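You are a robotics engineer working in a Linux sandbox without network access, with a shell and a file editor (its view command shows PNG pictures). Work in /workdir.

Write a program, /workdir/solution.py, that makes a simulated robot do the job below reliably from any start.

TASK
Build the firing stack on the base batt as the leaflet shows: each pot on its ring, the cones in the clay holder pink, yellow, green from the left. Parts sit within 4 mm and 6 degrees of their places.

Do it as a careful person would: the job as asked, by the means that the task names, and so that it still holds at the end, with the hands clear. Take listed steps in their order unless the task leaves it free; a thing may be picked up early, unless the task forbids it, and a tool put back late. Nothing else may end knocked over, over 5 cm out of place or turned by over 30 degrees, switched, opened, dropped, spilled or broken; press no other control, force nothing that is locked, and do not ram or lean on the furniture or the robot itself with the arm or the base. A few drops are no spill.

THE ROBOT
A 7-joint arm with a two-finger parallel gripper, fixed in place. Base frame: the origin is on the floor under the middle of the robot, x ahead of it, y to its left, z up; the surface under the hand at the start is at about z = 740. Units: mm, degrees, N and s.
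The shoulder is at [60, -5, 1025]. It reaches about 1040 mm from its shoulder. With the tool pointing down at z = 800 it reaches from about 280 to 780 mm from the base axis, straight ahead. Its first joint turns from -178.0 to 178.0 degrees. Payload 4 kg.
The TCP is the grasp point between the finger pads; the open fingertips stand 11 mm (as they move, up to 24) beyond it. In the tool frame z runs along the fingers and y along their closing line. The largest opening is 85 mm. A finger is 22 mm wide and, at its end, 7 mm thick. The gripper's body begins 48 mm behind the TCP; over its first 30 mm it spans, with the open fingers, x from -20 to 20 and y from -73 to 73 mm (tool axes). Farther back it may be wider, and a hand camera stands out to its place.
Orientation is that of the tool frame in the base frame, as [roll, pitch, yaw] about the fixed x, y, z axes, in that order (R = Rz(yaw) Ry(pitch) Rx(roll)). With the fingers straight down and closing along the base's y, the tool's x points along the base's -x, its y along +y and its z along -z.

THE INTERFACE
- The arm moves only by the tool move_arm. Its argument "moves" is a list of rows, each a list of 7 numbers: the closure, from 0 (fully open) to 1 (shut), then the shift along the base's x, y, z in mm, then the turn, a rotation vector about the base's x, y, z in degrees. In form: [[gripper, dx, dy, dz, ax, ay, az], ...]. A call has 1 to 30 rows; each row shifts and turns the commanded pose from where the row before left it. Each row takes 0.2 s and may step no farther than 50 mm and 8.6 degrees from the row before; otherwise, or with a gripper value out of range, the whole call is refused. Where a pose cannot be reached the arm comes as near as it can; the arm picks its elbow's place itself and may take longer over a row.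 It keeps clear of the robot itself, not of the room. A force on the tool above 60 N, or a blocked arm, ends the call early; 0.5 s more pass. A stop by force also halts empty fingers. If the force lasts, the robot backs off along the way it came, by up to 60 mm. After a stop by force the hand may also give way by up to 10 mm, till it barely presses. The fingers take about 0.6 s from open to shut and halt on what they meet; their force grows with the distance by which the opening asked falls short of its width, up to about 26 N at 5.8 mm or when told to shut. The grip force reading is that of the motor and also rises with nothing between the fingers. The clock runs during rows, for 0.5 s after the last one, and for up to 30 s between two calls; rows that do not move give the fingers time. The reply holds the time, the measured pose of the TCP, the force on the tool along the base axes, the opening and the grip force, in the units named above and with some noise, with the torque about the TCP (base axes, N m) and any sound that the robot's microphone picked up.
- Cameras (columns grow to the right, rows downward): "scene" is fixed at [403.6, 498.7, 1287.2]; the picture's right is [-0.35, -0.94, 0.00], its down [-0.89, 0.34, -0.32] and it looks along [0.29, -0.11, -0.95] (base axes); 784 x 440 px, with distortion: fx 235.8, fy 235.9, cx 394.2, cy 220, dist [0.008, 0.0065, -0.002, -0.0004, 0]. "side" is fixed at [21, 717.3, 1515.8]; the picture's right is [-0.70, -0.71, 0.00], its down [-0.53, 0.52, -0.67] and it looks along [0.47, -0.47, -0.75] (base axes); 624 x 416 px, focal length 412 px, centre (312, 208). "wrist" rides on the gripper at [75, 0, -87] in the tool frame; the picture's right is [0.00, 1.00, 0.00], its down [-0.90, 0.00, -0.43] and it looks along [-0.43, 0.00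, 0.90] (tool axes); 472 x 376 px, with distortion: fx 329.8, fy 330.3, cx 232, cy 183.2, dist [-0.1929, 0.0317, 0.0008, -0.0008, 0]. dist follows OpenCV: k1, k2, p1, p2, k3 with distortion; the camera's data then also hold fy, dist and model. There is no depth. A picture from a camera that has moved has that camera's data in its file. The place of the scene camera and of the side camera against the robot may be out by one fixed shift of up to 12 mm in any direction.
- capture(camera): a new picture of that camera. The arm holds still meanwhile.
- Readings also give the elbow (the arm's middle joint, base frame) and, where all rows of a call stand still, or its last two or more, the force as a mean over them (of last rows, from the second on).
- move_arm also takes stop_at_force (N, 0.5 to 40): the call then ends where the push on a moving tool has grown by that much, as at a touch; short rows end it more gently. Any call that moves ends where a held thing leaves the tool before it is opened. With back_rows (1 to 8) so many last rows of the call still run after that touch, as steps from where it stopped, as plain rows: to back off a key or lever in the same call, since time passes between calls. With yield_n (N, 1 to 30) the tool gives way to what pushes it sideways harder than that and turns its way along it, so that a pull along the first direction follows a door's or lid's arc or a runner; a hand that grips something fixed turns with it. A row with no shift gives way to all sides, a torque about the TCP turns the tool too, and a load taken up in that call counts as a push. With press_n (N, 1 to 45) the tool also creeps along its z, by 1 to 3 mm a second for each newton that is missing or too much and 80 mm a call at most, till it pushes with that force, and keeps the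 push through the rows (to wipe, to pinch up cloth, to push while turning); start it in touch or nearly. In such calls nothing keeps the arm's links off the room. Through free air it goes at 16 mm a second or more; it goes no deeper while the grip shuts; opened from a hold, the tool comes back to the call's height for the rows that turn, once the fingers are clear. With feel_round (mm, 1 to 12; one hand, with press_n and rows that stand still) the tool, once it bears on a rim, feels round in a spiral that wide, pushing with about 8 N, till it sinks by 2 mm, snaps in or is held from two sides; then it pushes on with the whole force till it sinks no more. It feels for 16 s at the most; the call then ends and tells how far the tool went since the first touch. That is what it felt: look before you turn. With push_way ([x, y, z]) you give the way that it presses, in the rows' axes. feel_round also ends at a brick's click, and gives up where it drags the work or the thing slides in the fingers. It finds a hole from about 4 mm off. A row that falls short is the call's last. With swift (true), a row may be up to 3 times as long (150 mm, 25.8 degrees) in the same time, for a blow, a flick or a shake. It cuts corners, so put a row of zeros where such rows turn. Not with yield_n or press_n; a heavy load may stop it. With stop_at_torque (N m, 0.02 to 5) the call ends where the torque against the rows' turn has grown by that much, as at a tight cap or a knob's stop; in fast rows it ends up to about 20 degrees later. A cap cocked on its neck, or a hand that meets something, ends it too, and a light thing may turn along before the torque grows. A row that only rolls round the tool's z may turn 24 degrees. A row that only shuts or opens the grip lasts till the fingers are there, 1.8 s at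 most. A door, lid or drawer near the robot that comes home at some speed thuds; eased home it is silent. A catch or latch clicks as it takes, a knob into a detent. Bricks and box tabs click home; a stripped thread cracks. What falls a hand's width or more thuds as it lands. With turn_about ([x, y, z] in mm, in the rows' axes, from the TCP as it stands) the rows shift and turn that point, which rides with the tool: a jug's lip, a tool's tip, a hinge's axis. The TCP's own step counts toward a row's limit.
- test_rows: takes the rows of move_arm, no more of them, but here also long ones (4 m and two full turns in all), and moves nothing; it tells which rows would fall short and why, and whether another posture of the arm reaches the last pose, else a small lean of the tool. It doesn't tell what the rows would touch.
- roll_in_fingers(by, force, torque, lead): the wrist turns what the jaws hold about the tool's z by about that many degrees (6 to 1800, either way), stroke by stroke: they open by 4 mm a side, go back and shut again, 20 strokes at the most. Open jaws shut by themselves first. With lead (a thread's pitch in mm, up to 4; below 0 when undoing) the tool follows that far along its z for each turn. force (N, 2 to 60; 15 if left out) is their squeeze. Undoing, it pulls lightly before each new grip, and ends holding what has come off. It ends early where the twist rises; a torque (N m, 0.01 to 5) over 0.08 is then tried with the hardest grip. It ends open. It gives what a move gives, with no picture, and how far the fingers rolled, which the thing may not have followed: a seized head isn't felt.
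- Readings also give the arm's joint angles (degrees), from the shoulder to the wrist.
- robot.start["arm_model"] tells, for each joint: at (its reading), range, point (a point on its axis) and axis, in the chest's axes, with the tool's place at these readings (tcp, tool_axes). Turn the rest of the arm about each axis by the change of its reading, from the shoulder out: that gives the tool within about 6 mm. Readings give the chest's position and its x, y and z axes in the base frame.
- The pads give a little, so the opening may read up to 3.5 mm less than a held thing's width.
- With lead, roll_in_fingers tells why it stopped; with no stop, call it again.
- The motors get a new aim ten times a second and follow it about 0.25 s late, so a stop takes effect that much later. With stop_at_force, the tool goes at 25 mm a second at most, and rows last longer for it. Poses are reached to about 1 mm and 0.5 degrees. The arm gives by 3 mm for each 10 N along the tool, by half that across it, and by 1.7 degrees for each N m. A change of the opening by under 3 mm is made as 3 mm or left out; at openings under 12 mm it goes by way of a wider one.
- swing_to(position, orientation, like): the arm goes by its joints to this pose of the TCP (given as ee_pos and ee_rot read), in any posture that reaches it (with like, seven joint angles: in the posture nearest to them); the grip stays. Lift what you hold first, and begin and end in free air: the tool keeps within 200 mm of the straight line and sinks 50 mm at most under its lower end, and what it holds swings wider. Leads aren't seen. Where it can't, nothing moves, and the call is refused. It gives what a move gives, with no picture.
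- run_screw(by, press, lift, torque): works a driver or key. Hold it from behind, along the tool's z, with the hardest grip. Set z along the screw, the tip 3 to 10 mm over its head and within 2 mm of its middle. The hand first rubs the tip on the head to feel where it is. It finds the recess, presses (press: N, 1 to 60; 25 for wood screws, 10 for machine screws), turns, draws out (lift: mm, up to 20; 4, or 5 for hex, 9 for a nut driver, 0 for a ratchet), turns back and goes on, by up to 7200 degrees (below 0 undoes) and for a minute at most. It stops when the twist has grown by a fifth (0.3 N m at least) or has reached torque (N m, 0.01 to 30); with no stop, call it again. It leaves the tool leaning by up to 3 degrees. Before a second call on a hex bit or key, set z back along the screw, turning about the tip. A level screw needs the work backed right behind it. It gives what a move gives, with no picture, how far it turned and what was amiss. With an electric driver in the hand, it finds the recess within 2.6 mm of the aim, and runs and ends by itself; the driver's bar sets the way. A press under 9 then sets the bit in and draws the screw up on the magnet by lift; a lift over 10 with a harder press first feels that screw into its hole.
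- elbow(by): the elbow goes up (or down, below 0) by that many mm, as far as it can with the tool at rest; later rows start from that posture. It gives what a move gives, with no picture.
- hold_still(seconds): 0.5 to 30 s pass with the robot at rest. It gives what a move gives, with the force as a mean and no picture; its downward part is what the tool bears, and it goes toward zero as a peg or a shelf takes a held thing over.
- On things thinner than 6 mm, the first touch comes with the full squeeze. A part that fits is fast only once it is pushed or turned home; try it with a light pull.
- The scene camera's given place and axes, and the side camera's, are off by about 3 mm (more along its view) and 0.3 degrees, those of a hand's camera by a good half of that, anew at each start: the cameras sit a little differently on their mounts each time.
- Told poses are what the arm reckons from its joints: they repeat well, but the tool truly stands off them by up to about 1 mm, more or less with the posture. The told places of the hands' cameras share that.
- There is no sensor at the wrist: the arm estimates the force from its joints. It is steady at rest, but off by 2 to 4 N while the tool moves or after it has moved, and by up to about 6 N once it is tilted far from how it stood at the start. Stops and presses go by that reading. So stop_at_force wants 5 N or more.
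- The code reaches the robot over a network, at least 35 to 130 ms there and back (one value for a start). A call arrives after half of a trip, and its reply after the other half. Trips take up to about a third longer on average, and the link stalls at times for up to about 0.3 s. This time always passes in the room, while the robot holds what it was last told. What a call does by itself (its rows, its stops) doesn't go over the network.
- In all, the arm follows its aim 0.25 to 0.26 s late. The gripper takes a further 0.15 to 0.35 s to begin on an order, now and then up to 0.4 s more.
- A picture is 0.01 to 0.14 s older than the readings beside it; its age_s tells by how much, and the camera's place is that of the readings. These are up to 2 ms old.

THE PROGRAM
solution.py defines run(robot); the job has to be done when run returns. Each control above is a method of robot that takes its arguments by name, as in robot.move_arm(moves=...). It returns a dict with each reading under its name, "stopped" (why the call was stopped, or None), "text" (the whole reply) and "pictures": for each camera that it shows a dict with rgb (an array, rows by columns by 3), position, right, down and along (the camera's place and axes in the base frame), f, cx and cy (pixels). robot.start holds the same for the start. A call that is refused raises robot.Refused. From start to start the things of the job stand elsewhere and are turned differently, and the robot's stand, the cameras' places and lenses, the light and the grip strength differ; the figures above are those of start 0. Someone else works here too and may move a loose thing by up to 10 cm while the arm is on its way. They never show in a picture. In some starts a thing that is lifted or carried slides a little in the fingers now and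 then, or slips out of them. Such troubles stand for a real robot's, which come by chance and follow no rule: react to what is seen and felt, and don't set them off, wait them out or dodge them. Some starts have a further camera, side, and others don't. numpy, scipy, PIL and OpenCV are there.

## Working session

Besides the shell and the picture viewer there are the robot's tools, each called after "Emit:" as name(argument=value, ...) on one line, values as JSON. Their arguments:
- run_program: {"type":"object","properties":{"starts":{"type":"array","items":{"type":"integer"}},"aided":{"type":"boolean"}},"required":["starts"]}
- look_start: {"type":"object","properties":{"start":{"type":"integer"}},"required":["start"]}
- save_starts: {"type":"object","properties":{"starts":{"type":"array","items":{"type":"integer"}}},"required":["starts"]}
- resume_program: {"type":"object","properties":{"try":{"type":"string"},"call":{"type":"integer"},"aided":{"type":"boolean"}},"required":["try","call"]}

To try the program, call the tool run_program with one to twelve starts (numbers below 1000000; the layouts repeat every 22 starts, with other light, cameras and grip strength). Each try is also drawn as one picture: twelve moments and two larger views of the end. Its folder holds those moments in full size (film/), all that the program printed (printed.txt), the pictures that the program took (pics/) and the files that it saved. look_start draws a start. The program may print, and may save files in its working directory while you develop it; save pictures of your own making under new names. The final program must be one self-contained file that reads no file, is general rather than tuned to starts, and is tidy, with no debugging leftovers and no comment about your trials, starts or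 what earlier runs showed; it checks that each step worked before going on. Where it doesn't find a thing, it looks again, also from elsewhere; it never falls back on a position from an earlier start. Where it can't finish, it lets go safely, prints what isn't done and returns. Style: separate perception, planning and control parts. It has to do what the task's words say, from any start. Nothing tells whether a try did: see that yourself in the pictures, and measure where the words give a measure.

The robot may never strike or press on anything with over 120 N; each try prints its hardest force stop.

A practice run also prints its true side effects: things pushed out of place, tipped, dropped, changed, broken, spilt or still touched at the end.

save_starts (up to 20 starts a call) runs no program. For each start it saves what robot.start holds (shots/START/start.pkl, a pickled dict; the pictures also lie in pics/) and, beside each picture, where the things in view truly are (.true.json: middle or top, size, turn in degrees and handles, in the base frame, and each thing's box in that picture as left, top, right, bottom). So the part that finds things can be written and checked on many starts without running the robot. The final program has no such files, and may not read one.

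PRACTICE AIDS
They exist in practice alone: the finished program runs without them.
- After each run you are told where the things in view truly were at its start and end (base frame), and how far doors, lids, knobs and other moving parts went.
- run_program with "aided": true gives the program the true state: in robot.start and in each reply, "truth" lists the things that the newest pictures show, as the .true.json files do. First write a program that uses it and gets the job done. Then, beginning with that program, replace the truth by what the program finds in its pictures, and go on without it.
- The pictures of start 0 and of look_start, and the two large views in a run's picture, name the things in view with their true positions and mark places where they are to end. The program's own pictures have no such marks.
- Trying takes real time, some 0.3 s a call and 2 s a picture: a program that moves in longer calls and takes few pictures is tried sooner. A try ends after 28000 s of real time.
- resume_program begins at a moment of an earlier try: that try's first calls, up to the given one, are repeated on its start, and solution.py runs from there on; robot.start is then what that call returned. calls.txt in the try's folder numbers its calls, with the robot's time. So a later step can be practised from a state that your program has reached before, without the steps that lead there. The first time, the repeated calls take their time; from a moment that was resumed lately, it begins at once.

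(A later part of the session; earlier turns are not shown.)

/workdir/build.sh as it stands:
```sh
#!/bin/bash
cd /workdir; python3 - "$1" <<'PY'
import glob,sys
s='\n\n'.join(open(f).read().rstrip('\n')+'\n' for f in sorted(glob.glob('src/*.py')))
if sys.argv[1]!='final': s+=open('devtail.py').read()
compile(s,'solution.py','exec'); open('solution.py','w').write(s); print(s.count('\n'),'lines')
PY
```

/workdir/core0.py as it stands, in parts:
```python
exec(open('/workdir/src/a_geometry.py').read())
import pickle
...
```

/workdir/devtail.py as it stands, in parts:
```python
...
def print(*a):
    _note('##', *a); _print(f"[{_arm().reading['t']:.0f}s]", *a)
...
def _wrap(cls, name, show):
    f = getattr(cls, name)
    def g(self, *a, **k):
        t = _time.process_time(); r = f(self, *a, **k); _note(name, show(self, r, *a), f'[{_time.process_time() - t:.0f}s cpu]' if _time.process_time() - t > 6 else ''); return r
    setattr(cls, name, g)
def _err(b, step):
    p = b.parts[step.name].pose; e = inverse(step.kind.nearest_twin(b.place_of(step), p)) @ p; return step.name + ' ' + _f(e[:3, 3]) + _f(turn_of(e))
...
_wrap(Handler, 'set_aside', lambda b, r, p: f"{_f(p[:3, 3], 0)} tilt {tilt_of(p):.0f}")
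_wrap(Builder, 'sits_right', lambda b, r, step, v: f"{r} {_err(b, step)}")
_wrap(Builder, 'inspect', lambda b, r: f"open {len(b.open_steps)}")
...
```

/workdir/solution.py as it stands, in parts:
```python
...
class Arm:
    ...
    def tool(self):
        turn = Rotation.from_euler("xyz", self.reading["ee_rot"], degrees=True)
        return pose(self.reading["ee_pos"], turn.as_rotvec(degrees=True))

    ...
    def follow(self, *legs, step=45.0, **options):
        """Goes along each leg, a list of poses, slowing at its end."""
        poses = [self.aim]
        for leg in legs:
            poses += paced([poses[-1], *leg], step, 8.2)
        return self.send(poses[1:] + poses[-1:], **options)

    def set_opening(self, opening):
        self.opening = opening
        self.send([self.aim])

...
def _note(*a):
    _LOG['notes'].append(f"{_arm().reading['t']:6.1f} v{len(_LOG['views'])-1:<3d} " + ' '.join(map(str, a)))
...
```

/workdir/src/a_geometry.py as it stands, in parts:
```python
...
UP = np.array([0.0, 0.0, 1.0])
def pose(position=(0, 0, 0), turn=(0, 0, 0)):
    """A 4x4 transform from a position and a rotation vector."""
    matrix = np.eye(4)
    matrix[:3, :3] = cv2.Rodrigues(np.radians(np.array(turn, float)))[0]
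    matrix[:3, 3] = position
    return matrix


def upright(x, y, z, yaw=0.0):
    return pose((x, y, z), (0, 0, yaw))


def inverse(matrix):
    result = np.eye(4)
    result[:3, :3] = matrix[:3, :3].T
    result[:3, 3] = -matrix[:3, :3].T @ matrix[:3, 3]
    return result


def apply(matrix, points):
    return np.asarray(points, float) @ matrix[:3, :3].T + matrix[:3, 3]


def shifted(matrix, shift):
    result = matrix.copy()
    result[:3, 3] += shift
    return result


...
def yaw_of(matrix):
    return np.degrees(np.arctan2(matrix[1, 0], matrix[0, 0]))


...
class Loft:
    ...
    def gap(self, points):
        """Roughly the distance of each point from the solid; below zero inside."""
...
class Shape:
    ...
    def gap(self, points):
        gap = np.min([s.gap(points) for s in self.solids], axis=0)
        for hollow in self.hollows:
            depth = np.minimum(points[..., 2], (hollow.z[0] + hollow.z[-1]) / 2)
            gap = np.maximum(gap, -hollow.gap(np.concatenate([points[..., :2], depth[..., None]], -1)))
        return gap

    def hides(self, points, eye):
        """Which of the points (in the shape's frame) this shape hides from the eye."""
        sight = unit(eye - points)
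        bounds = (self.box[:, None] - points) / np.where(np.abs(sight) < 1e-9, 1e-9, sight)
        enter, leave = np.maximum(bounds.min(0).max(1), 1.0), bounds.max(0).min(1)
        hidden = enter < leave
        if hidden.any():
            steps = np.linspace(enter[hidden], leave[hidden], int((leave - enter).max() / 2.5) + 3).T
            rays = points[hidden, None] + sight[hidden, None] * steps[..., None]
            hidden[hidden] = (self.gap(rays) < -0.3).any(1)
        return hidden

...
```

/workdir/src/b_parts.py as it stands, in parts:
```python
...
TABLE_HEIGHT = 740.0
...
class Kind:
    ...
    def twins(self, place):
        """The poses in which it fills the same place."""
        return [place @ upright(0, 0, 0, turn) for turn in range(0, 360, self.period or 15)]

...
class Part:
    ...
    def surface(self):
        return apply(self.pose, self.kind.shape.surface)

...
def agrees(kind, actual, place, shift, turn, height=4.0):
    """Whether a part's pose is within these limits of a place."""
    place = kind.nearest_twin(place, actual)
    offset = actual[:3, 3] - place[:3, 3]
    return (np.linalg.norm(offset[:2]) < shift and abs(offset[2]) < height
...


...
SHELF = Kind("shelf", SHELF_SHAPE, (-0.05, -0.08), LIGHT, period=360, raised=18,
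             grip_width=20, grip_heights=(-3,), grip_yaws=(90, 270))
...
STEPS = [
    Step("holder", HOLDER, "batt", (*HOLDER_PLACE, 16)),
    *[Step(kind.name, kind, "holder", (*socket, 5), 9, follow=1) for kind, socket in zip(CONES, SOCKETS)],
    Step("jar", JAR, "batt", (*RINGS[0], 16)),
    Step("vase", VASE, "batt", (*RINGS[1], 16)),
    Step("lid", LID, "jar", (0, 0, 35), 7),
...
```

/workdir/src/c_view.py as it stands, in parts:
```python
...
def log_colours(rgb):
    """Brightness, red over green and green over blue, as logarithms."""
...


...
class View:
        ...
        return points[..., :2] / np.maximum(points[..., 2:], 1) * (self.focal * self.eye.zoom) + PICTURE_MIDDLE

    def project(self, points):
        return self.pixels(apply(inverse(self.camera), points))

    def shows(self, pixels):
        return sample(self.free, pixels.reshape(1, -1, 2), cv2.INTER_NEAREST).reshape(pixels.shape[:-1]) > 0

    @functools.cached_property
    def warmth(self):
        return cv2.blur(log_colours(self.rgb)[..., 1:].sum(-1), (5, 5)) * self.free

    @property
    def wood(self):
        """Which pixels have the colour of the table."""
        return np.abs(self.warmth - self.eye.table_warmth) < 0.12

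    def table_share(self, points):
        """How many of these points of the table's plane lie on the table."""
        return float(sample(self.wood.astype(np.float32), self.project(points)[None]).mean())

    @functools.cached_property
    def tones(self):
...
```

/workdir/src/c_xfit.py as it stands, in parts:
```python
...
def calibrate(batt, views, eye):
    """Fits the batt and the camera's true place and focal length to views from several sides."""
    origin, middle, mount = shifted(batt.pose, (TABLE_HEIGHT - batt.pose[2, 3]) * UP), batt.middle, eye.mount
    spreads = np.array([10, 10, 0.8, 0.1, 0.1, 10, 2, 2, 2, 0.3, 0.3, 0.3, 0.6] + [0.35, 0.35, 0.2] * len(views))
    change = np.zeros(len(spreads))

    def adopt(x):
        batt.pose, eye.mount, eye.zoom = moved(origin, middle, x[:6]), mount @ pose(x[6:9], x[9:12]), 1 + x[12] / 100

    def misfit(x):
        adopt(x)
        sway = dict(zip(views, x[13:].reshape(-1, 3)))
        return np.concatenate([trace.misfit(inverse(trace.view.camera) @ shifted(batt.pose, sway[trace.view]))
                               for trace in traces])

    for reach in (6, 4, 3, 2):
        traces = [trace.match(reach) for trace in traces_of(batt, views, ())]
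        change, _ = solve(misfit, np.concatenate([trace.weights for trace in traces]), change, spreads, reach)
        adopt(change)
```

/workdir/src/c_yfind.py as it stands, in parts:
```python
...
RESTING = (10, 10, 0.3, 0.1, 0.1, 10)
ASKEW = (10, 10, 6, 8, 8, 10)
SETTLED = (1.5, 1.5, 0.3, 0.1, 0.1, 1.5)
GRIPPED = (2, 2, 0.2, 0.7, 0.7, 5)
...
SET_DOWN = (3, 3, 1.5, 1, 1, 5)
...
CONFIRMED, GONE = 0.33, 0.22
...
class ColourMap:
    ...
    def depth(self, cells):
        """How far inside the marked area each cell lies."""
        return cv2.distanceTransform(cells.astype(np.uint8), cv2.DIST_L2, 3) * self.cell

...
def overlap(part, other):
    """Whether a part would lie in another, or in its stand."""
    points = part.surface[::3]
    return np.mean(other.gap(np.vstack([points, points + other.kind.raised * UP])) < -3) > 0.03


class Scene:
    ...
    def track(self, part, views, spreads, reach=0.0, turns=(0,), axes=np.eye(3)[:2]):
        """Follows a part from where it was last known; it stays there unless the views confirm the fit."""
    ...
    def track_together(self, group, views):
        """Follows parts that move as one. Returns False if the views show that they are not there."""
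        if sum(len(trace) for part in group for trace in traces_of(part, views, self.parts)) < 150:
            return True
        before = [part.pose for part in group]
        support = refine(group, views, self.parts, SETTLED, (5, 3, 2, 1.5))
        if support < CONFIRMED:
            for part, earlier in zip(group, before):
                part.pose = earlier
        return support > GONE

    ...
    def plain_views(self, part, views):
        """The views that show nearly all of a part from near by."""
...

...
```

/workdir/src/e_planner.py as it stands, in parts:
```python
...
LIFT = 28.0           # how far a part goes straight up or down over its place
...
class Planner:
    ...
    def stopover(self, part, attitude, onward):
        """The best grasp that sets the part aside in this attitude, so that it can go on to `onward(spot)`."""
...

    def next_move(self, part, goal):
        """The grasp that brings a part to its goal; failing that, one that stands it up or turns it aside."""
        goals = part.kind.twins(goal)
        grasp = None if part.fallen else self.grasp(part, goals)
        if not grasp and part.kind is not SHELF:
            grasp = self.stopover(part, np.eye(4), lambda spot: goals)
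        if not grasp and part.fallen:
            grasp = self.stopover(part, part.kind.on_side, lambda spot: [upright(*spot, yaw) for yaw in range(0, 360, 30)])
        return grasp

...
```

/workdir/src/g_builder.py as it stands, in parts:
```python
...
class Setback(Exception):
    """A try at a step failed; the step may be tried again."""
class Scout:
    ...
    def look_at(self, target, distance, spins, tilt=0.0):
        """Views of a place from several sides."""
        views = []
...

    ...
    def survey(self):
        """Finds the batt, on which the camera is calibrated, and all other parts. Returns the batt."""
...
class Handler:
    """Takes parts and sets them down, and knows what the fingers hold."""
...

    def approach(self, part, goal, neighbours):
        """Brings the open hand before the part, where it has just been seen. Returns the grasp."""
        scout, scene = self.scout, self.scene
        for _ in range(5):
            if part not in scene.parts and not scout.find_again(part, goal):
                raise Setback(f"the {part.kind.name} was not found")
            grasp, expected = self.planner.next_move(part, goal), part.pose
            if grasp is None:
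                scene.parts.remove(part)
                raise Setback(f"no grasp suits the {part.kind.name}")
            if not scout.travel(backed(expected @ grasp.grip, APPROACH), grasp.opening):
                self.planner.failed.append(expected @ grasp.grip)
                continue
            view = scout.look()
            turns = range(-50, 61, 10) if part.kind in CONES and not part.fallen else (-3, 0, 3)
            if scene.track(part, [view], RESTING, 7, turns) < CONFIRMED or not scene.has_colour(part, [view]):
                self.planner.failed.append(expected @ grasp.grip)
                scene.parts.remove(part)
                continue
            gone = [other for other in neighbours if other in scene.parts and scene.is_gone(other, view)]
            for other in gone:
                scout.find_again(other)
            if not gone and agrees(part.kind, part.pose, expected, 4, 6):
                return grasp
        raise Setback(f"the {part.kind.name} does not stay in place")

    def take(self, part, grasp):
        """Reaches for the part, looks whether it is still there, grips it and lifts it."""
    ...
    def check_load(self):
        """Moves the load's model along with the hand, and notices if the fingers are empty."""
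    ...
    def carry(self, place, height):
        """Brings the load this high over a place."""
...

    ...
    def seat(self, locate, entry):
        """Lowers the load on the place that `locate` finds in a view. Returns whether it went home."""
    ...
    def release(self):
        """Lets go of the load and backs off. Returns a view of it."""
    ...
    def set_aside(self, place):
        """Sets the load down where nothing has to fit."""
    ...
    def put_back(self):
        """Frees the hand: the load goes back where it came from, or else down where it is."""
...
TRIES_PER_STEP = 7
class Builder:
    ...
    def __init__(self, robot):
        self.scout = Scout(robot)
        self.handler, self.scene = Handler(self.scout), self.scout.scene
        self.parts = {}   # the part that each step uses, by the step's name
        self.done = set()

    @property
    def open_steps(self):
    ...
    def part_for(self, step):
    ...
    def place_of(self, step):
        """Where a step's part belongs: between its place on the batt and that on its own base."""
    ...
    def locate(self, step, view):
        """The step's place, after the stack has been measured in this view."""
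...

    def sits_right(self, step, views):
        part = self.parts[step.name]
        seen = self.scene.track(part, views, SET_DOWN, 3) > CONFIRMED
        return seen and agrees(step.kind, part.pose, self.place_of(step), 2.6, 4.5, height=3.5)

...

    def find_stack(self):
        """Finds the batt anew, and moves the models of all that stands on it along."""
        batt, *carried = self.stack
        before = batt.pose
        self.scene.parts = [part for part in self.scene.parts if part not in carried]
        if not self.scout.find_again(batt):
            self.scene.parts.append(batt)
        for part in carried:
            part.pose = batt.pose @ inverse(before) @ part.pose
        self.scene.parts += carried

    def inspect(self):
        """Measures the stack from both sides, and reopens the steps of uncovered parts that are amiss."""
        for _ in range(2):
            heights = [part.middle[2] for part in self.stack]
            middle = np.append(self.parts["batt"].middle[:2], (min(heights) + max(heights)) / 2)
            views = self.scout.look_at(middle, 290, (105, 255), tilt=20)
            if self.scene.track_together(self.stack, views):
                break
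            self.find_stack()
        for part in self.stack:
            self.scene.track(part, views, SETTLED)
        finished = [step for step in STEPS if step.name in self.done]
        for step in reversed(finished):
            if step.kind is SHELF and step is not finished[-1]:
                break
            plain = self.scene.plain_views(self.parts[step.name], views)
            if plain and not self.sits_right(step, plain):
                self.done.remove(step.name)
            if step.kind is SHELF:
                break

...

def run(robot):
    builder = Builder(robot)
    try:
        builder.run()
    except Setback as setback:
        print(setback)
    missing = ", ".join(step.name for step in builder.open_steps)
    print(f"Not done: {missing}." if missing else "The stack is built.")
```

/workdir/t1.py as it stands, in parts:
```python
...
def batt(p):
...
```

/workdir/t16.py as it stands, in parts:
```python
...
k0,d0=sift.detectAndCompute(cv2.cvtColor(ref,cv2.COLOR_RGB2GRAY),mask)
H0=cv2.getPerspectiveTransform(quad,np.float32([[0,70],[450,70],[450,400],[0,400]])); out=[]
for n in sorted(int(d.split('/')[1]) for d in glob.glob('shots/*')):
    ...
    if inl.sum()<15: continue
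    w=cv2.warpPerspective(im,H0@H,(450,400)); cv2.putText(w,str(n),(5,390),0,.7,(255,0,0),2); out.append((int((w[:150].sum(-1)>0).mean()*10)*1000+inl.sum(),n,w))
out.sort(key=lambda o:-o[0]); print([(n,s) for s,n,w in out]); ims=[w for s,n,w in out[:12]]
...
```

View /workdir/v/a.png

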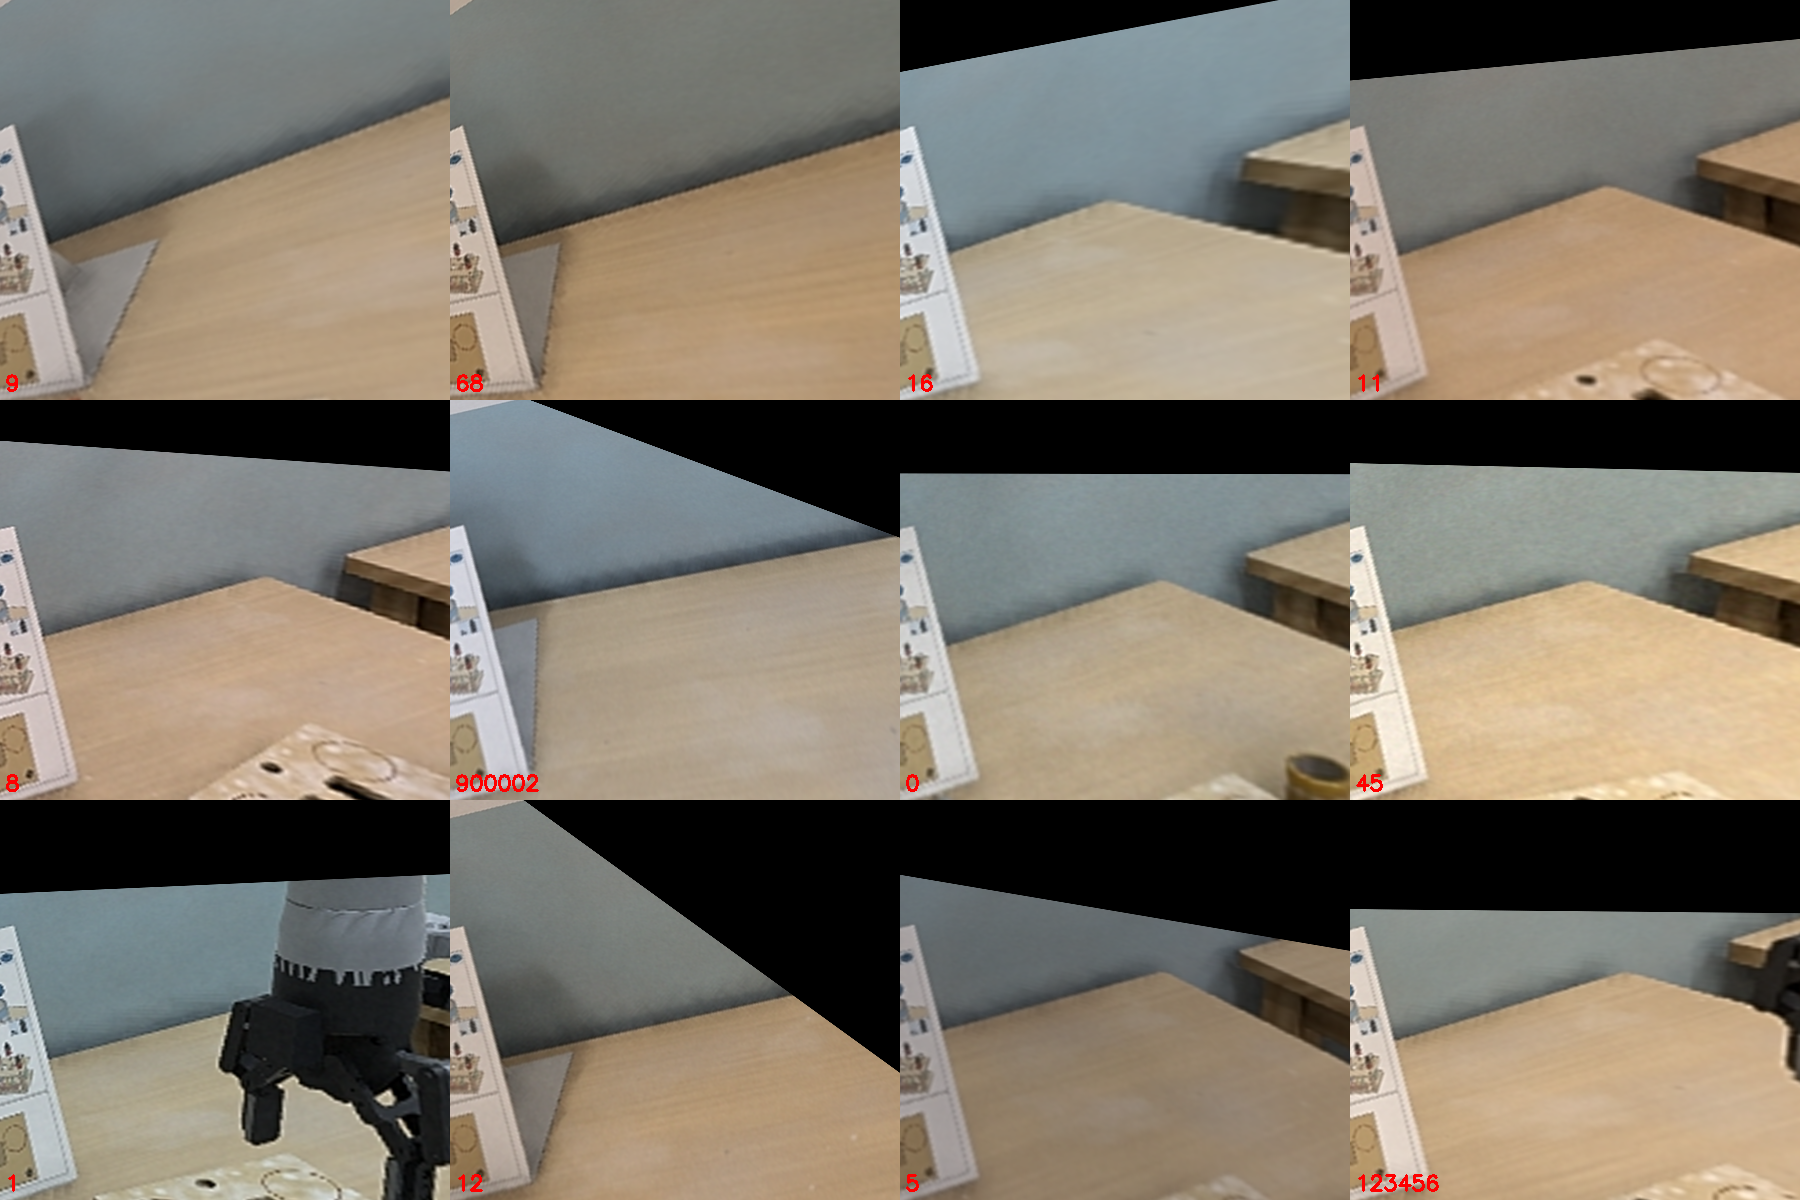

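```bash
cd /workdir && sed -i 's/^quad=np.float32(\[\[255,-2\].*/quad=np.float32([[85,105],[262,15],[305,140],[165,222]])*3/; s/\[\[0,70\],\[450,70\],\[450,400\],\[0,400\]\]/[[10,10],[440,10],[440,320],[10,320]]/; s/(450,400)/(450,330)/; s/(5,390)/(5,325)/; s/int((w\[:150\].sum(-1)>0).mean()\*10)\*1000+inl.sum()/int(inl.sum())/' t16.py && python3 t16.py
```

```text
[(0, 1364), (16, 476), (11, 440), (5, 426), (45, 424), (123456, 401), (5007, 394), (1, 325), (17, 322), (900002, 316), (8, 295), (6, 283), (68, 278), (14, 273), (10, 252), (12, 250), (77777, 250), (9, 236), (7, 234), (19, 230), (22, 218), (2, 217), (3, 214), (654321, 201), (15, 190), (1004, 133), (113, 116), (18, 114), (4, 104), (13, 100)]
```

View /workdir/v/a.png

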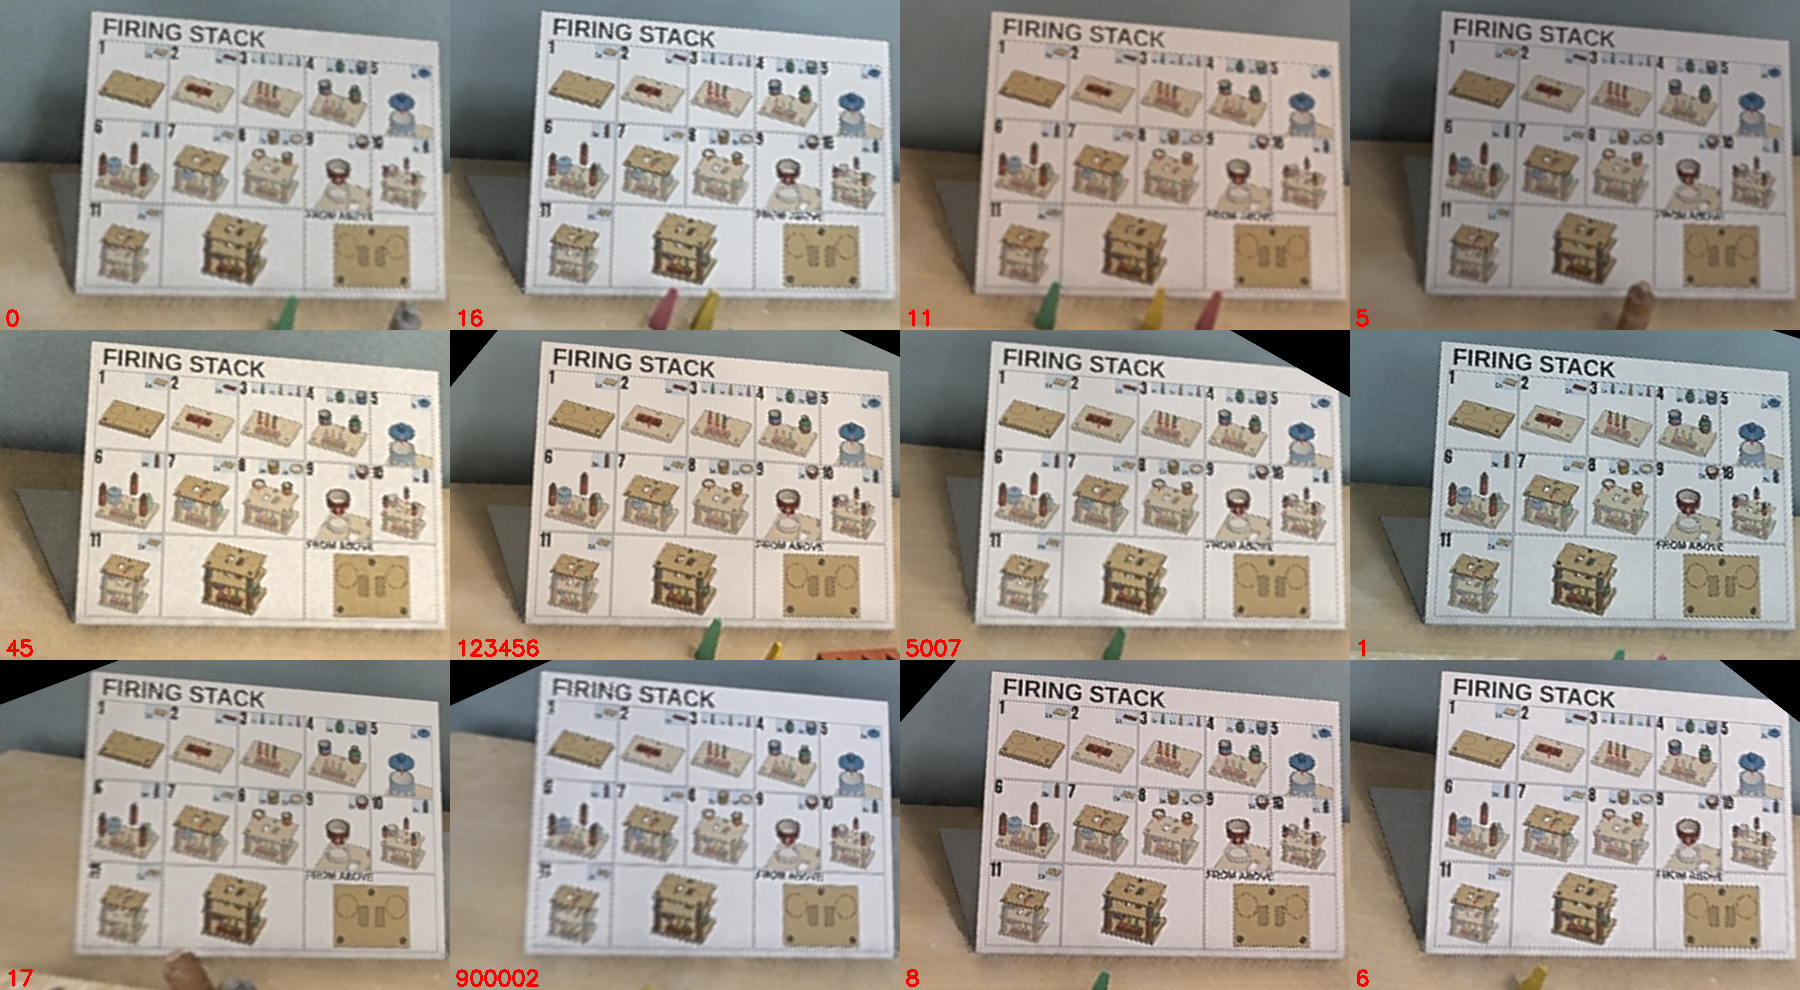

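```bash
cd /workdir && cat >> t16.py <<'E'
r0=[w for s,n,w in out if n==0][0]; f=lambda w:(lambda c:c-np.median(c[50:280,90:430],axis=(0,1)))(log_colours(cv2.GaussianBlur(w.astype(np.float32),(0,0),3)))[50:215,95:430,1:]
print('largest local tint difference from start 0:',[(n,round(float(np.abs(f(w)-f(r0)).max()),2)) for s,n,w in out]); print('jar against vase in one leaflet',np.abs(f(r0)[32,230]-f(r0)[43,261]).max())
E
python3 t16.py | tail -2
python3 - <<'E'
def sub(f,a,b):
    s=open(f).read(); assert s.count(a)==1,(f,a,s.count(a)); open(f,'w').write(s.replace(a,b))
sub('src/a_geometry.py','''    def hides(self, points, eye):''','''    @functools.cached_property
    def core(self):
        """A few hundred points that fill the solid evenly."""
        points = np.random.default_rng(0).uniform(*self.box, (900, 3))
        return points[self.gap(points) < 0]

    def hides(self, points, eye):''')
sub('src/c_yfind.py','''    """Whether a part would lie in another, or in its stand."""
    points = part.surface[::3]
    return np.mean(other.gap(np.vstack([points, points + other.kind.raised * UP])) < -3) > 0.03''','''    """Whether a part would lie in another, or in its stand."""
    points = apply(part.pose, part.kind.shape.core)
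    if other.kind.raised:
        points[:, 2] = np.maximum(points[:, 2], other.middle[2])
    return np.mean(other.gap(points) < 0) > 0.1''')
sub('src/c_yfind.py','''        return cv2.distanceTransform(cells.astype(np.uint8), cv2.DIST_L2, 3) * self.cell''','''        return np.minimum(cv2.distanceTransform(cells.astype(np.uint8), cv2.DIST_L2, 3), self.size) * self.cell''')
sub('src/c_yfind.py','''SETTLED = (1.5, 1.5, 0.3, 0.1, 0.1, 1.5)''','''SETTLED = (1.5, 1.5, 0.3, 0.05, 0.05, 1.5)''')
sub('src/c_yfind.py','''        """Follows parts that move as one. Returns False if the views show that they are not there."""
        if sum(''','''        """Follows a part on the table and all that it bears. Returns False if the views show that they are gone."""
        foot = group[0].pose
        for part in group:
            part.pose = upright(*foot[:2, 3], self.table, yaw_of(foot)) @ inverse(foot) @ part.pose
        if sum(''')
sub('src/c_xfit.py','''    origin, middle, mount = shifted(batt.pose, (TABLE_HEIGHT - batt.pose[2, 3]) * UP), batt.middle, eye.mount
    spreads = np.array([10, 10, 0.8, 0.1, 0.1, 10,''','''    height = TABLE_HEIGHT if abs(batt.pose[2, 3] - TABLE_HEIGHT) < 8 else batt.pose[2, 3]
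    origin, middle, mount = upright(*batt.pose[:2, 3], height, yaw_of(batt.pose)), batt.middle, eye.mount
    spreads = np.array([10, 10, 0.8, 0.05, 0.05, 10,''')
E
grep -n "ASKEW\|RESTING" src/*.py | cut -c1-150
```

```text
largest local tint difference from start 0: [(0, 0.0), (16, 0.04), (11, 0.04), (5, 0.06), (45, 0.07), (123456, 0.09), (5007, 0.07), (1, 0.1), (17, 0.07), (900002, 0.1), (8, 0.1), (6, 0.1), (68, 0.1), (14, 0.13), (10, 0.15), (12, 0.23), (77777, 0.12), (9, 0.09), (7, 0.13), (19, 0.09), (22, 0.15), (2, 0.11), (3, 0.11), (654321, 0.14), (15, 0.14), (1004, 0.13), (113, 0.11), (18, 0.13), (4, 0.12), (13, 0.14)]
jar against vase in one leaflet 0.098577976
src/c_yfind.py:6:RESTING = (10, 10, 0.3, 0.1, 0.1, 10)
src/c_yfind.py:7:ASKEW = (10, 10, 6, 8, 8, 10)
src/c_yfind.py:135:                yield colour, refine([part], views, self.parts, RESTING), part
src/c_yfind.py:199:        return bool(self.plain_views(part, [view])) and self.track(part, [view], RESTING, 4) < GONE
src/g_builder.py:77:                if scene.track(batt, close, RESTING, 5) > GONE:
src/g_builder.py:100:        support = scene.track(part, views, RESTING, 6, range(-10, 11, 5))
src/g_builder.py:101:        level, askew = part.pose, scene.track(part, views, ASKEW)
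src/g_builder.py:155:            if scene.track(part, [view], RESTING, 7, turns) < CONFIRMED or not scene.has_colour(part, [view]):
src/g_builder.py:177:        if in_view and scene.track(part, [view], RESTING, 4) < GONE or not agrees(part.kind, part.pose, expected, 4, 12):
```

```bash
cd /workdir && cat >> t16.py <<'E'
cells=[np.vstack([w[60:120,305:375],w[140:200,235:305]]) for s,n,w in out]
cv2.imwrite('v/a.png',cv2.resize(np.vstack([np.hstack(cells[:15]),np.hstack(cells[15:30])]),None,fx=1.2,fy=1.2)[...,::-1])
E
python3 t16.py >/dev/null
python3 - <<'E'
def sub(f,a,b):
    s=open(f).read(); assert s.count(a)==1,(f,a,s.count(a)); open(f,'w').write(s.replace(a,b))
G='src/g_builder.py'
sub('src/c_yfind.py','''ASKEW = (10, 10, 6, 8, 8, 10)''','''LEVEL = (10, 10, 10, 0.1, 0.1, 10)
ASKEW = (10, 10, 6, 8, 8, 10)''')
sub(G,'''scene.track(batt, close, RESTING, 5) > GONE''','''scene.track(batt, close, LEVEL, 5) > CONFIRMED''')
s=open(G).read()
a=s.index('    def sits_right(self, step, views):'); b=s.index('    def find_stack(self):')
s=s[:a]+'''    def sits_right(self, step, slack=0.0):
        return agrees(step.kind, self.parts[step.name].pose, self.place_of(step), 2.5 + slack, 4.5, height=3.5)

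    def resting_on(self, step):
        return [later for later in STEPS if later.base == step.name and later.name in self.done]

    def approach(self, step, plan):
        part = self.part_for(step)
        neighbours = [other for other in self.scene.parts if other is not part and other not in self.stack]
        return self.handler.approach(part, self.place_of(step), plan, neighbours)

    def take_off(self, step):
        """Sets a finished step's part aside, so that what it rests on can be put right."""
        self.done.remove(step.name)
        grasp = self.approach(step, self.scout.planner.clearing_move)
        self.handler.take(self.parts[step.name], grasp)
        self.handler.set_aside(grasp.goal)

    def build(self, step):
        """Brings a step's part to its place, by way of the bare table where one grasp cannot do it."""
        handler, part = self.handler, self.part_for(step)
        for later in self.resting_on(step):
            self.take_off(later)
        for _ in range(4):
            grasp = self.approach(step, self.scout.planner.next_move)
            if self.sits_right(step, slack=-0.5):
                return
            handler.take(part, grasp)
            if not grasp.stopover:
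                break
            handler.set_aside(grasp.goal)
        else:
            raise Setback(f"the {part.kind.name} does not come to lie within reach")
        handler.carry(grasp.goal, step.entry + LIFT)
        if not handler.seat(functools.partial(self.locate, step), step.entry):
            self.scout.planner.failed.append(grasp.goal @ grasp.grip)
            raise Setback(f"the {step.name} does not go home")
        view = handler.release()
        self.locate(step, view)
        if self.scene.track(part, [view], SET_DOWN, 3) < CONFIRMED or not self.sits_right(step):
            raise Setback(f"the {step.name} does not sit right")

'''+s[b:]
a=s.index('    def inspect(self):'); b=s.index('def run(robot):')
s=s[:a]+'''    def is_amiss(self, step, views):
        """Whether the views show that a finished step's part is out of place or gone."""
        part = self.parts[step.name]
        plain = self.scene.plain_views(part, views)
        support = self.scene.track(part, plain, SET_DOWN, 3) if plain else 1.0
        return not self.sits_right(step, slack=0.7) or support < GONE and not self.resting_on(step)

    def inspect(self):
        """Measures the stack from both sides, and reopens the steps of uncovered parts that are amiss."""
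        for _ in range(2):
            heights = [part.middle[2] for part in self.stack]
            middle = np.append(self.parts["batt"].middle[:2], (min(heights) + max(heights)) / 2)
            views = self.scout.look_at(middle, 290, (105, 255), tilt=20)
            if self.scene.track_together(self.stack, views):
                break
            self.find_stack()
        for part in self.stack:
            self.scene.track(part, views, SETTLED)
        finished = [step for step in STEPS if step.name in self.done]
        for step in reversed(finished):
            if (step.kind is not SHELF or step is finished[-1]) and self.is_amiss(step, views):
                print(f"{step.name}: out of place")
                self.done.remove(step.name)
            if step.kind is SHELF:
                break

    def run(self):
        self.parts["batt"] = self.scout.survey()
        tries = collections.Counter()
        while self.open_steps:
            step = self.open_steps[0]
            tries[step] += 1
            if tries[step] > TRIES_PER_STEP:
                return
            try:
                self.build(step)
                self.done.add(step.name)
                if SHELF in [following.kind for following in [step] + self.open_steps[:1]]:
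                    self.inspect()
            except Setback as setback:
                print(f"{step.name}: {setback}")
                self.handler.put_back()
                self.inspect()


'''+s[b:]
open(G,'w').write(s)
sub(G,'''    def approach(self, part, goal, neighbours):
        """Brings the open hand before the part, where it has just been seen. Returns the grasp."""''','''    def approach(self, part, goal, plan, neighbours):
        """Brings the open hand before the part, where it has just been seen. Returns the grasp that `plan` chose."""''')
sub(G,'''self.planner.next_move(part, goal), part.pose''','''plan(part, goal), part.pose''')
sub('src/e_planner.py','''    def next_move(self, part, goal):''','''    def clearing_move(self, part, goal):
        """The grasp that stands a part on the table, from where it can later go to its goal."""
        return self.stopover(part, np.eye(4), lambda spot: part.kind.twins(goal))

    def next_move(self, part, goal):''')
sub('src/e_planner.py','''        goals = part.kind.twins(goal)
        grasp = None if part.fallen else self.grasp(part, goals)
        if not grasp and part.kind is not SHELF:
            grasp = self.stopover(part, np.eye(4), lambda spot: goals)''','''        grasp = None if part.fallen else self.grasp(part, part.kind.twins(goal))
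        if not grasp and part.kind is not SHELF:
            grasp = self.clearing_move(part, goal)''')
sub('devtail.py','''_wrap(Builder, 'sits_right', lambda b, r, step, v: f"{r} {_err(b, step)}")''','''_wrap(Builder, 'is_amiss', lambda b, r, step, v: f"{r} {_err(b, step)}")
_wrap(Builder, 'build', lambda b, r, step: f"{_err(b, step)}")''')
E
./build.sh
```

```text
1726 lines
```

View /workdir/v/a.png

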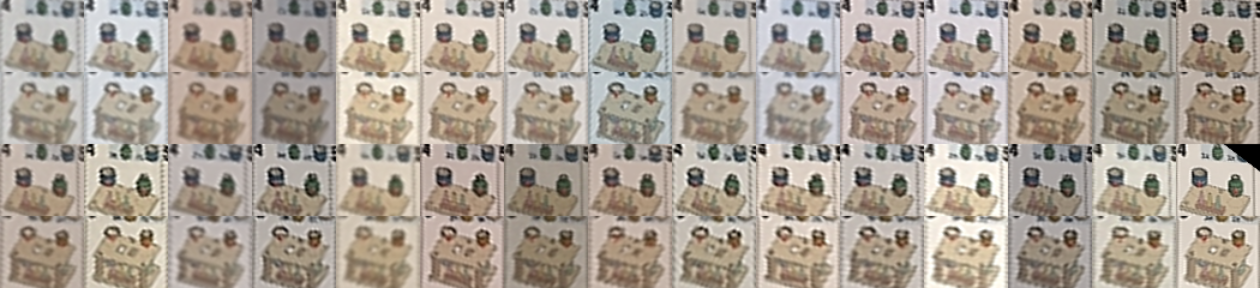

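```bash
cd /workdir && python3 - <<'E'
def sub(f,a,b):
    s=open(f).read(); assert s.count(a)==1,(f,a,s.count(a)); open(f,'w').write(s.replace(a,b))
G='src/g_builder.py'
sub(G,'''        return agrees(step.kind, self.parts[step.name].pose, self.place_of(step), 2.5 + slack, 4.5, height=3.5)''',
'''        """Whether a step's part is well inside the tolerance; the margin narrows with each try."""
        shift = min(2.1 + 0.4 * self.tries[step] + slack, 3.5)
        return agrees(step.kind, self.parts[step.name].pose, self.place_of(step), shift, 4.5, height=3.5)''')
sub(G,'''        self.done = set()
''','''        self.done = set()
        self.tries = collections.Counter()
''')
sub(G,'''        tries = collections.Counter()
        while self.open_steps:
            step = self.open_steps[0]
            tries[step] += 1
            if tries[step] > TRIES_PER_STEP:
                return
''','''        while self.open_steps and self.tries[self.open_steps[0]] < TRIES_PER_STEP:
            step = self.open_steps[0]
            self.tries[step] += 1
''')
sub(G,'''        self.done.remove(step.name)
        grasp = self.approach(step, self.scout.planner.clearing_move)
''','''        grasp = self.approach(step, self.scout.planner.clearing_move)
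        self.done.remove(step.name)
''')
E
cat > faults.py <<'E'

# ---------------- development only: deliberate drops
_DROP = {k: 1 for k in ('cone holder', 'pink cone', 'green cone', 'jar', 'vase', 'lid', 'tall prop', 'shelf', 'dish', 'cup', 'bowl', 'short prop')}
_tk = Handler.take
def _take(self, part, grasp):
    _tk(self, part, grasp)
    if _DROP.get(part.kind.name) and not grasp.stopover:
        _DROP[part.kind.name] -= 1; arm = self.arm
        rng = np.random.default_rng(int(abs(arm.tool[0, 3]) * 10)); tilt = 0 if part.kind is SHELF else rng.choice([0, 10, 20]) * rng.choice([-1, 1])
        arm.follow([shifted(arm.aim, rng.uniform(0, 15) * UP) @ pose(turn=(0, tilt, 0))])
        _note('DROP', part.kind.name, 'tilt', tilt)
        arm.set_opening(arm.width + 9); arm.follow([shifted(arm.aim, 70 * UP)]); arm.set_opening(0)
        self.check_load()
Handler.take = _take
E
./build.sh; cat faults.py >> solution.py
```

```text
1726 lines
```

Emit:
run_program(starts=[23,37,50], aided=true)

```text
start 23: the program ran to its end; ended at 272 s after 124 calls; force stops 0; side effects: none; picture: runs/017_start23/film.png
truly, at the start (base frame, mm): base batt middle [229.0, -507.0, 752.0], turned 170.0 degrees; tall kiln prop middle [442.0, -457.0, 787.0], turned 65.0 degrees; tall kiln prop middle [229.0, -354.0, 787.0], turned 24.0 degrees; tall kiln prop middle [279.0, -368.0, 787.0], turned 81.0 degrees; short kiln prop middle [406.0, -353.0, 773.0], turned -2.0 degrees; short kiln prop middle [-49.0, -387.0, 773.0], turned 56.0 degrees; short kiln prop middle [174.0, -360.0, 773.0], turned -17.0 degrees; slotted shelf middle [505.0, -615.0, 762.0], turned 180.0 degrees; slotted shelf middle [-5.0, -639.0, 762.0], turned 175.0 degrees;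 cone holder middle [177.0, -648.0, 747.0], turned 178.0 degrees; firing cone middle [283.0, -668.0, 769.0], turned 172.0 degrees; firing cone middle [379.0, -421.0, 769.0], turned -81.0 degrees; firing cone middle [323.0, -673.0, 769.0], turned 172.0 degrees; salt jar middle [472.0, -384.0, 761.0], turned 140.0 degrees; salt jar lid middle [598.0, -443.0, 753.0], turned 141.0 degrees; bud vase middle [-52.0, -490.0, 773.0], turned -161.0 degrees
truly, at the end (base frame, mm): base batt middle [229.0, -507.0, 752.0], turned 170.0 degrees; tall kiln prop middle [442.0, -457.0, 787.0], turned 65.0 degrees; tall kiln prop middle [229.0, -354.0, 787.0], turned 24.0 degrees; tall kiln prop middle [279.0, -368.0, 787.0], turned 81.0 degrees; short kiln prop middle [406.0, -353.0, 773.0], turned -2.0 degrees; short kiln prop middle [-49.0, -387.0, 773.0], turned 56.0 degrees; short kiln prop middle [174.0, -360.0, 773.0], turned -17.0 degrees; slotted shelf middle [505.0, -615.0, 762.0], turned 180.0 degrees; slotted shelf middle [-5.0, -639.0, 762.0], turned 175.0 degrees; cone holder middle [179.0, -708.0, 747.0], turned -169.0 degrees; firing cone middle [283.0, -668.0, 769.0], turned 172.0 degrees; firing cone middle [379.0, -421.0, 769.0], turned -81.0 degrees; firing cone middle [323.0, -673.0, 769.0], turned 172.0 degrees; salt jar middle [472.0, -384.0, 761.0], turned 140.0 degrees; salt jar lid middle [598.0, -443.0, 753.0], turned 141.0 degrees; bud vase middle [-52.0, -490.0, 773.0], turned -161.0 degrees
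[60s] holder: the cone holder has moved
[91s] holder: no grasp suits the cone holder
[123s] holder: no grasp suits the cone holder
[156s] holder: no grasp suits the cone holder
[188s] holder: no grasp suits the cone holder
[221s] holder: no grasp suits the cone holder
[255s] holder: no grasp suits the cone holder
[272s] Not done: holder, pink cone, yellow cone, green cone, jar, vase, lid, left tall prop, right tall prop, back tall prop, lower shelf, dish, cup, bowl, left short prop, right short prop, back short prop, top shelf.

start 37: the program ran to its end; ended at 570 s after 318 calls; force stops 0; side effects: none; picture: runs/017_start37/film.png
truly, at the start (base frame, mm): base batt middle [561.0, -95.0, 752.0], turned -137.0 degrees; tall kiln prop middle [674.0, -251.0, 787.0], turned 72.0 degrees; tall kiln prop middle [426.0, 16.0, 787.0], turned -128.0 degrees; tall kiln prop middle [793.0, 340.0, 787.0], turned -84.0 degrees; short kiln prop middle [359.0, -434.0, 773.0], turned 30.0 degrees; short kiln prop middle [469.0, -12.0, 773.0], turned -125.0 degrees; short kiln prop middle [433.0, -157.0, 773.0], turned -38.0 degrees; slotted shelf middle [801.0, 55.0, 762.0], turned -135.0 degrees; slotted shelf middle [467.0, -332.0, 762.0], turned -135.0 degrees; cone holder middle [601.0, -222.0, 747.0], turned -134.0 degrees; firing cone middle [663.0, -304.0, 769.0], turned -73.0 degrees; firing cone middle [732.0, -186.0, 769.0], turned 12.0 degrees; firing cone middle [813.0, -84.0, 769.0], turned -27.0 degrees; salt jar middle [879.0, 188.0, 761.0], turned 118.0 degrees; salt jar lid middle [708.0, 186.0, 753.0], turned 111.0 degrees; bud vase middle [268.0, -360.0, 773.0], turned -20.0 degrees
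truly, at the end (base frame, mm): base batt middle [561.0, -95.0, 752.0], turned -137.0 degrees; tall kiln prop middle [674.0, -251.0, 787.0], turned 72.0 degrees; tall kiln prop middle [426.0, 16.0, 787.0], turned -128.0 degrees; tall kiln prop middle [793.0, 340.0, 787.0], turned -84.0 degrees; short kiln prop middle [359.0, -434.0, 773.0], turned 30.0 degrees; short kiln prop middle [469.0, -12.0, 773.0], turned -125.0 degrees; short kiln prop middle [433.0, -157.0, 773.0], turned -38.0 degrees; slotted shelf middle [801.0, 55.0, 762.0], turned -135.0 degrees; slotted shelf middle [467.0, -332.0, 762.0], turned -135.0 degrees; cone holder middle [528.0, -59.0, 763.0], turned -137.0 degrees; firing cone middle [548.0, -477.0, 743.0], turned 129.0 degrees; firing cone middle [732.0, -186.0, 769.0], turned 12.0 degrees; firing cone middle [813.0, -84.0, 769.0], turned -27.0 degrees; salt jar middle [879.0, 188.0, 761.0], turned 118.0 degrees; salt jar lid middle [708.0, 186.0, 753.0], turned 111.0 degrees; bud vase middle [268.0, -360.0, 773.0], turned -20.0 degrees
[71s] holder: the hand met something on its way to the cone holder
[120s] holder: the cone holder slipped out of the fingers
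[188s] pink cone: the pink cone slipped out of the fingers
[218s] pink cone: no grasp suits the pink cone
[297s] pink cone: the pink cone does not stay in place
[336s] pink cone: no grasp suits the pink cone
[378s] pink cone: no grasp suits the pink cone
[424s] pink cone: no grasp suits the pink cone
[560s] pink cone: the fingers missed the pink cone
[570s] Not done: pink cone, yellow cone, green cone, jar, vase, lid, left tall prop, right tall prop, back tall prop, lower shelf, dish, cup, bowl, left short prop, right short prop, back short prop, top shelf.

start 50: the program ran to its end; ended at 313 s after 176 calls; force stops 0; side effects: none; picture: runs/017_start50/film.png
truly, at the start (base frame, mm): base batt middle [520.0, -210.0, 752.0], turned -141.0 degrees; tall kiln prop middle [487.0, -55.0, 787.0], turned 41.0 degrees; tall kiln prop middle [676.0, 35.0, 787.0], turned -109.0 degrees; tall kiln prop middle [681.0, 113.0, 787.0], turned -78.0 degrees; short kiln prop middle [378.0, -179.0, 773.0], turned 180.0 degrees; short kiln prop middle [347.0, -261.0, 773.0], turned 60.0 degrees; short kiln prop middle [207.0, -304.0, 773.0], turned 158.0 degrees; slotted shelf middle [787.0, -73.0, 762.0], turned -148.0 degrees; slotted shelf middle [323.0, -471.0, 762.0], turned -137.0 degrees; cone holder middle [502.0, -414.0, 747.0], turned -131.0 degrees; firing cone middle [584.0, -383.0, 769.0], turned -71.0 degrees; firing cone middle [724.0, -319.0, 769.0], turned 50.0 degrees; firing cone middle [639.0, -400.0, 769.0], turned -170.0 degrees; salt jar middle [616.0, 63.0, 761.0], turned -135.0 degrees; salt jar lid middle [597.0, -53.0, 753.0], turned -135.0 degrees; bud vase middle [397.0, -315.0, 773.0], turned -135.0 degrees
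truly, at the end (base frame, mm): base batt middle [520.0, -210.0, 752.0], turned -141.0 degrees; tall kiln prop middle [487.0, -55.0, 787.0], turned 41.0 degrees; tall kiln prop middle [676.0, 35.0, 787.0], turned -109.0 degrees; tall kiln prop middle [681.0, 113.0, 787.0], turned -78.0 degrees; short kiln prop middle [378.0, -179.0, 773.0], turned 180.0 degrees; short kiln prop middle [347.0, -261.0, 773.0], turned 60.0 degrees; short kiln prop middle [207.0, -304.0, 773.0], turned 158.0 degrees; slotted shelf middle [787.0, -73.0, 762.0], turned -148.0 degrees; slotted shelf middle [323.0, -471.0, 762.0], turned -137.0 degrees; cone holder middle [489.0, -171.0, 763.0], turned -141.0 degrees; firing cone middle [546.0, -390.0, 747.0], turned -56.0 degrees; firing cone middle [724.0, -319.0, 769.0], turned 50.0 degrees; firing cone middle [639.0, -400.0, 769.0], turned -170.0 degrees; salt jar middle [616.0, 63.0, 761.0], turned -135.0 degrees; salt jar lid middle [597.0, -53.0, 753.0], turned -135.0 degrees; bud vase middle [397.0, -315.0, 773.0], turned -135.0 degrees
[75s] holder: the cone holder slipped out of the fingers
[141s] pink cone: the pink cone slipped out of the fingers
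[182s] pink cone: the fingers missed the pink cone
[210s] pink cone: the fingers missed the pink cone
[234s] pink cone: the fingers missed the pink cone
[257s] pink cone: the fingers missed the pink cone
[281s] pink cone: the fingers missed the pink cone
[304s] pink cone: the fingers missed the pink cone
[313s] Not done: pink cone, yellow cone, green cone, jar, vase, lid, left tall prop, right tall prop, back tall prop, lower shelf, dish, cup, bowl, left short prop, right short prop, back short prop, top shelf.
```

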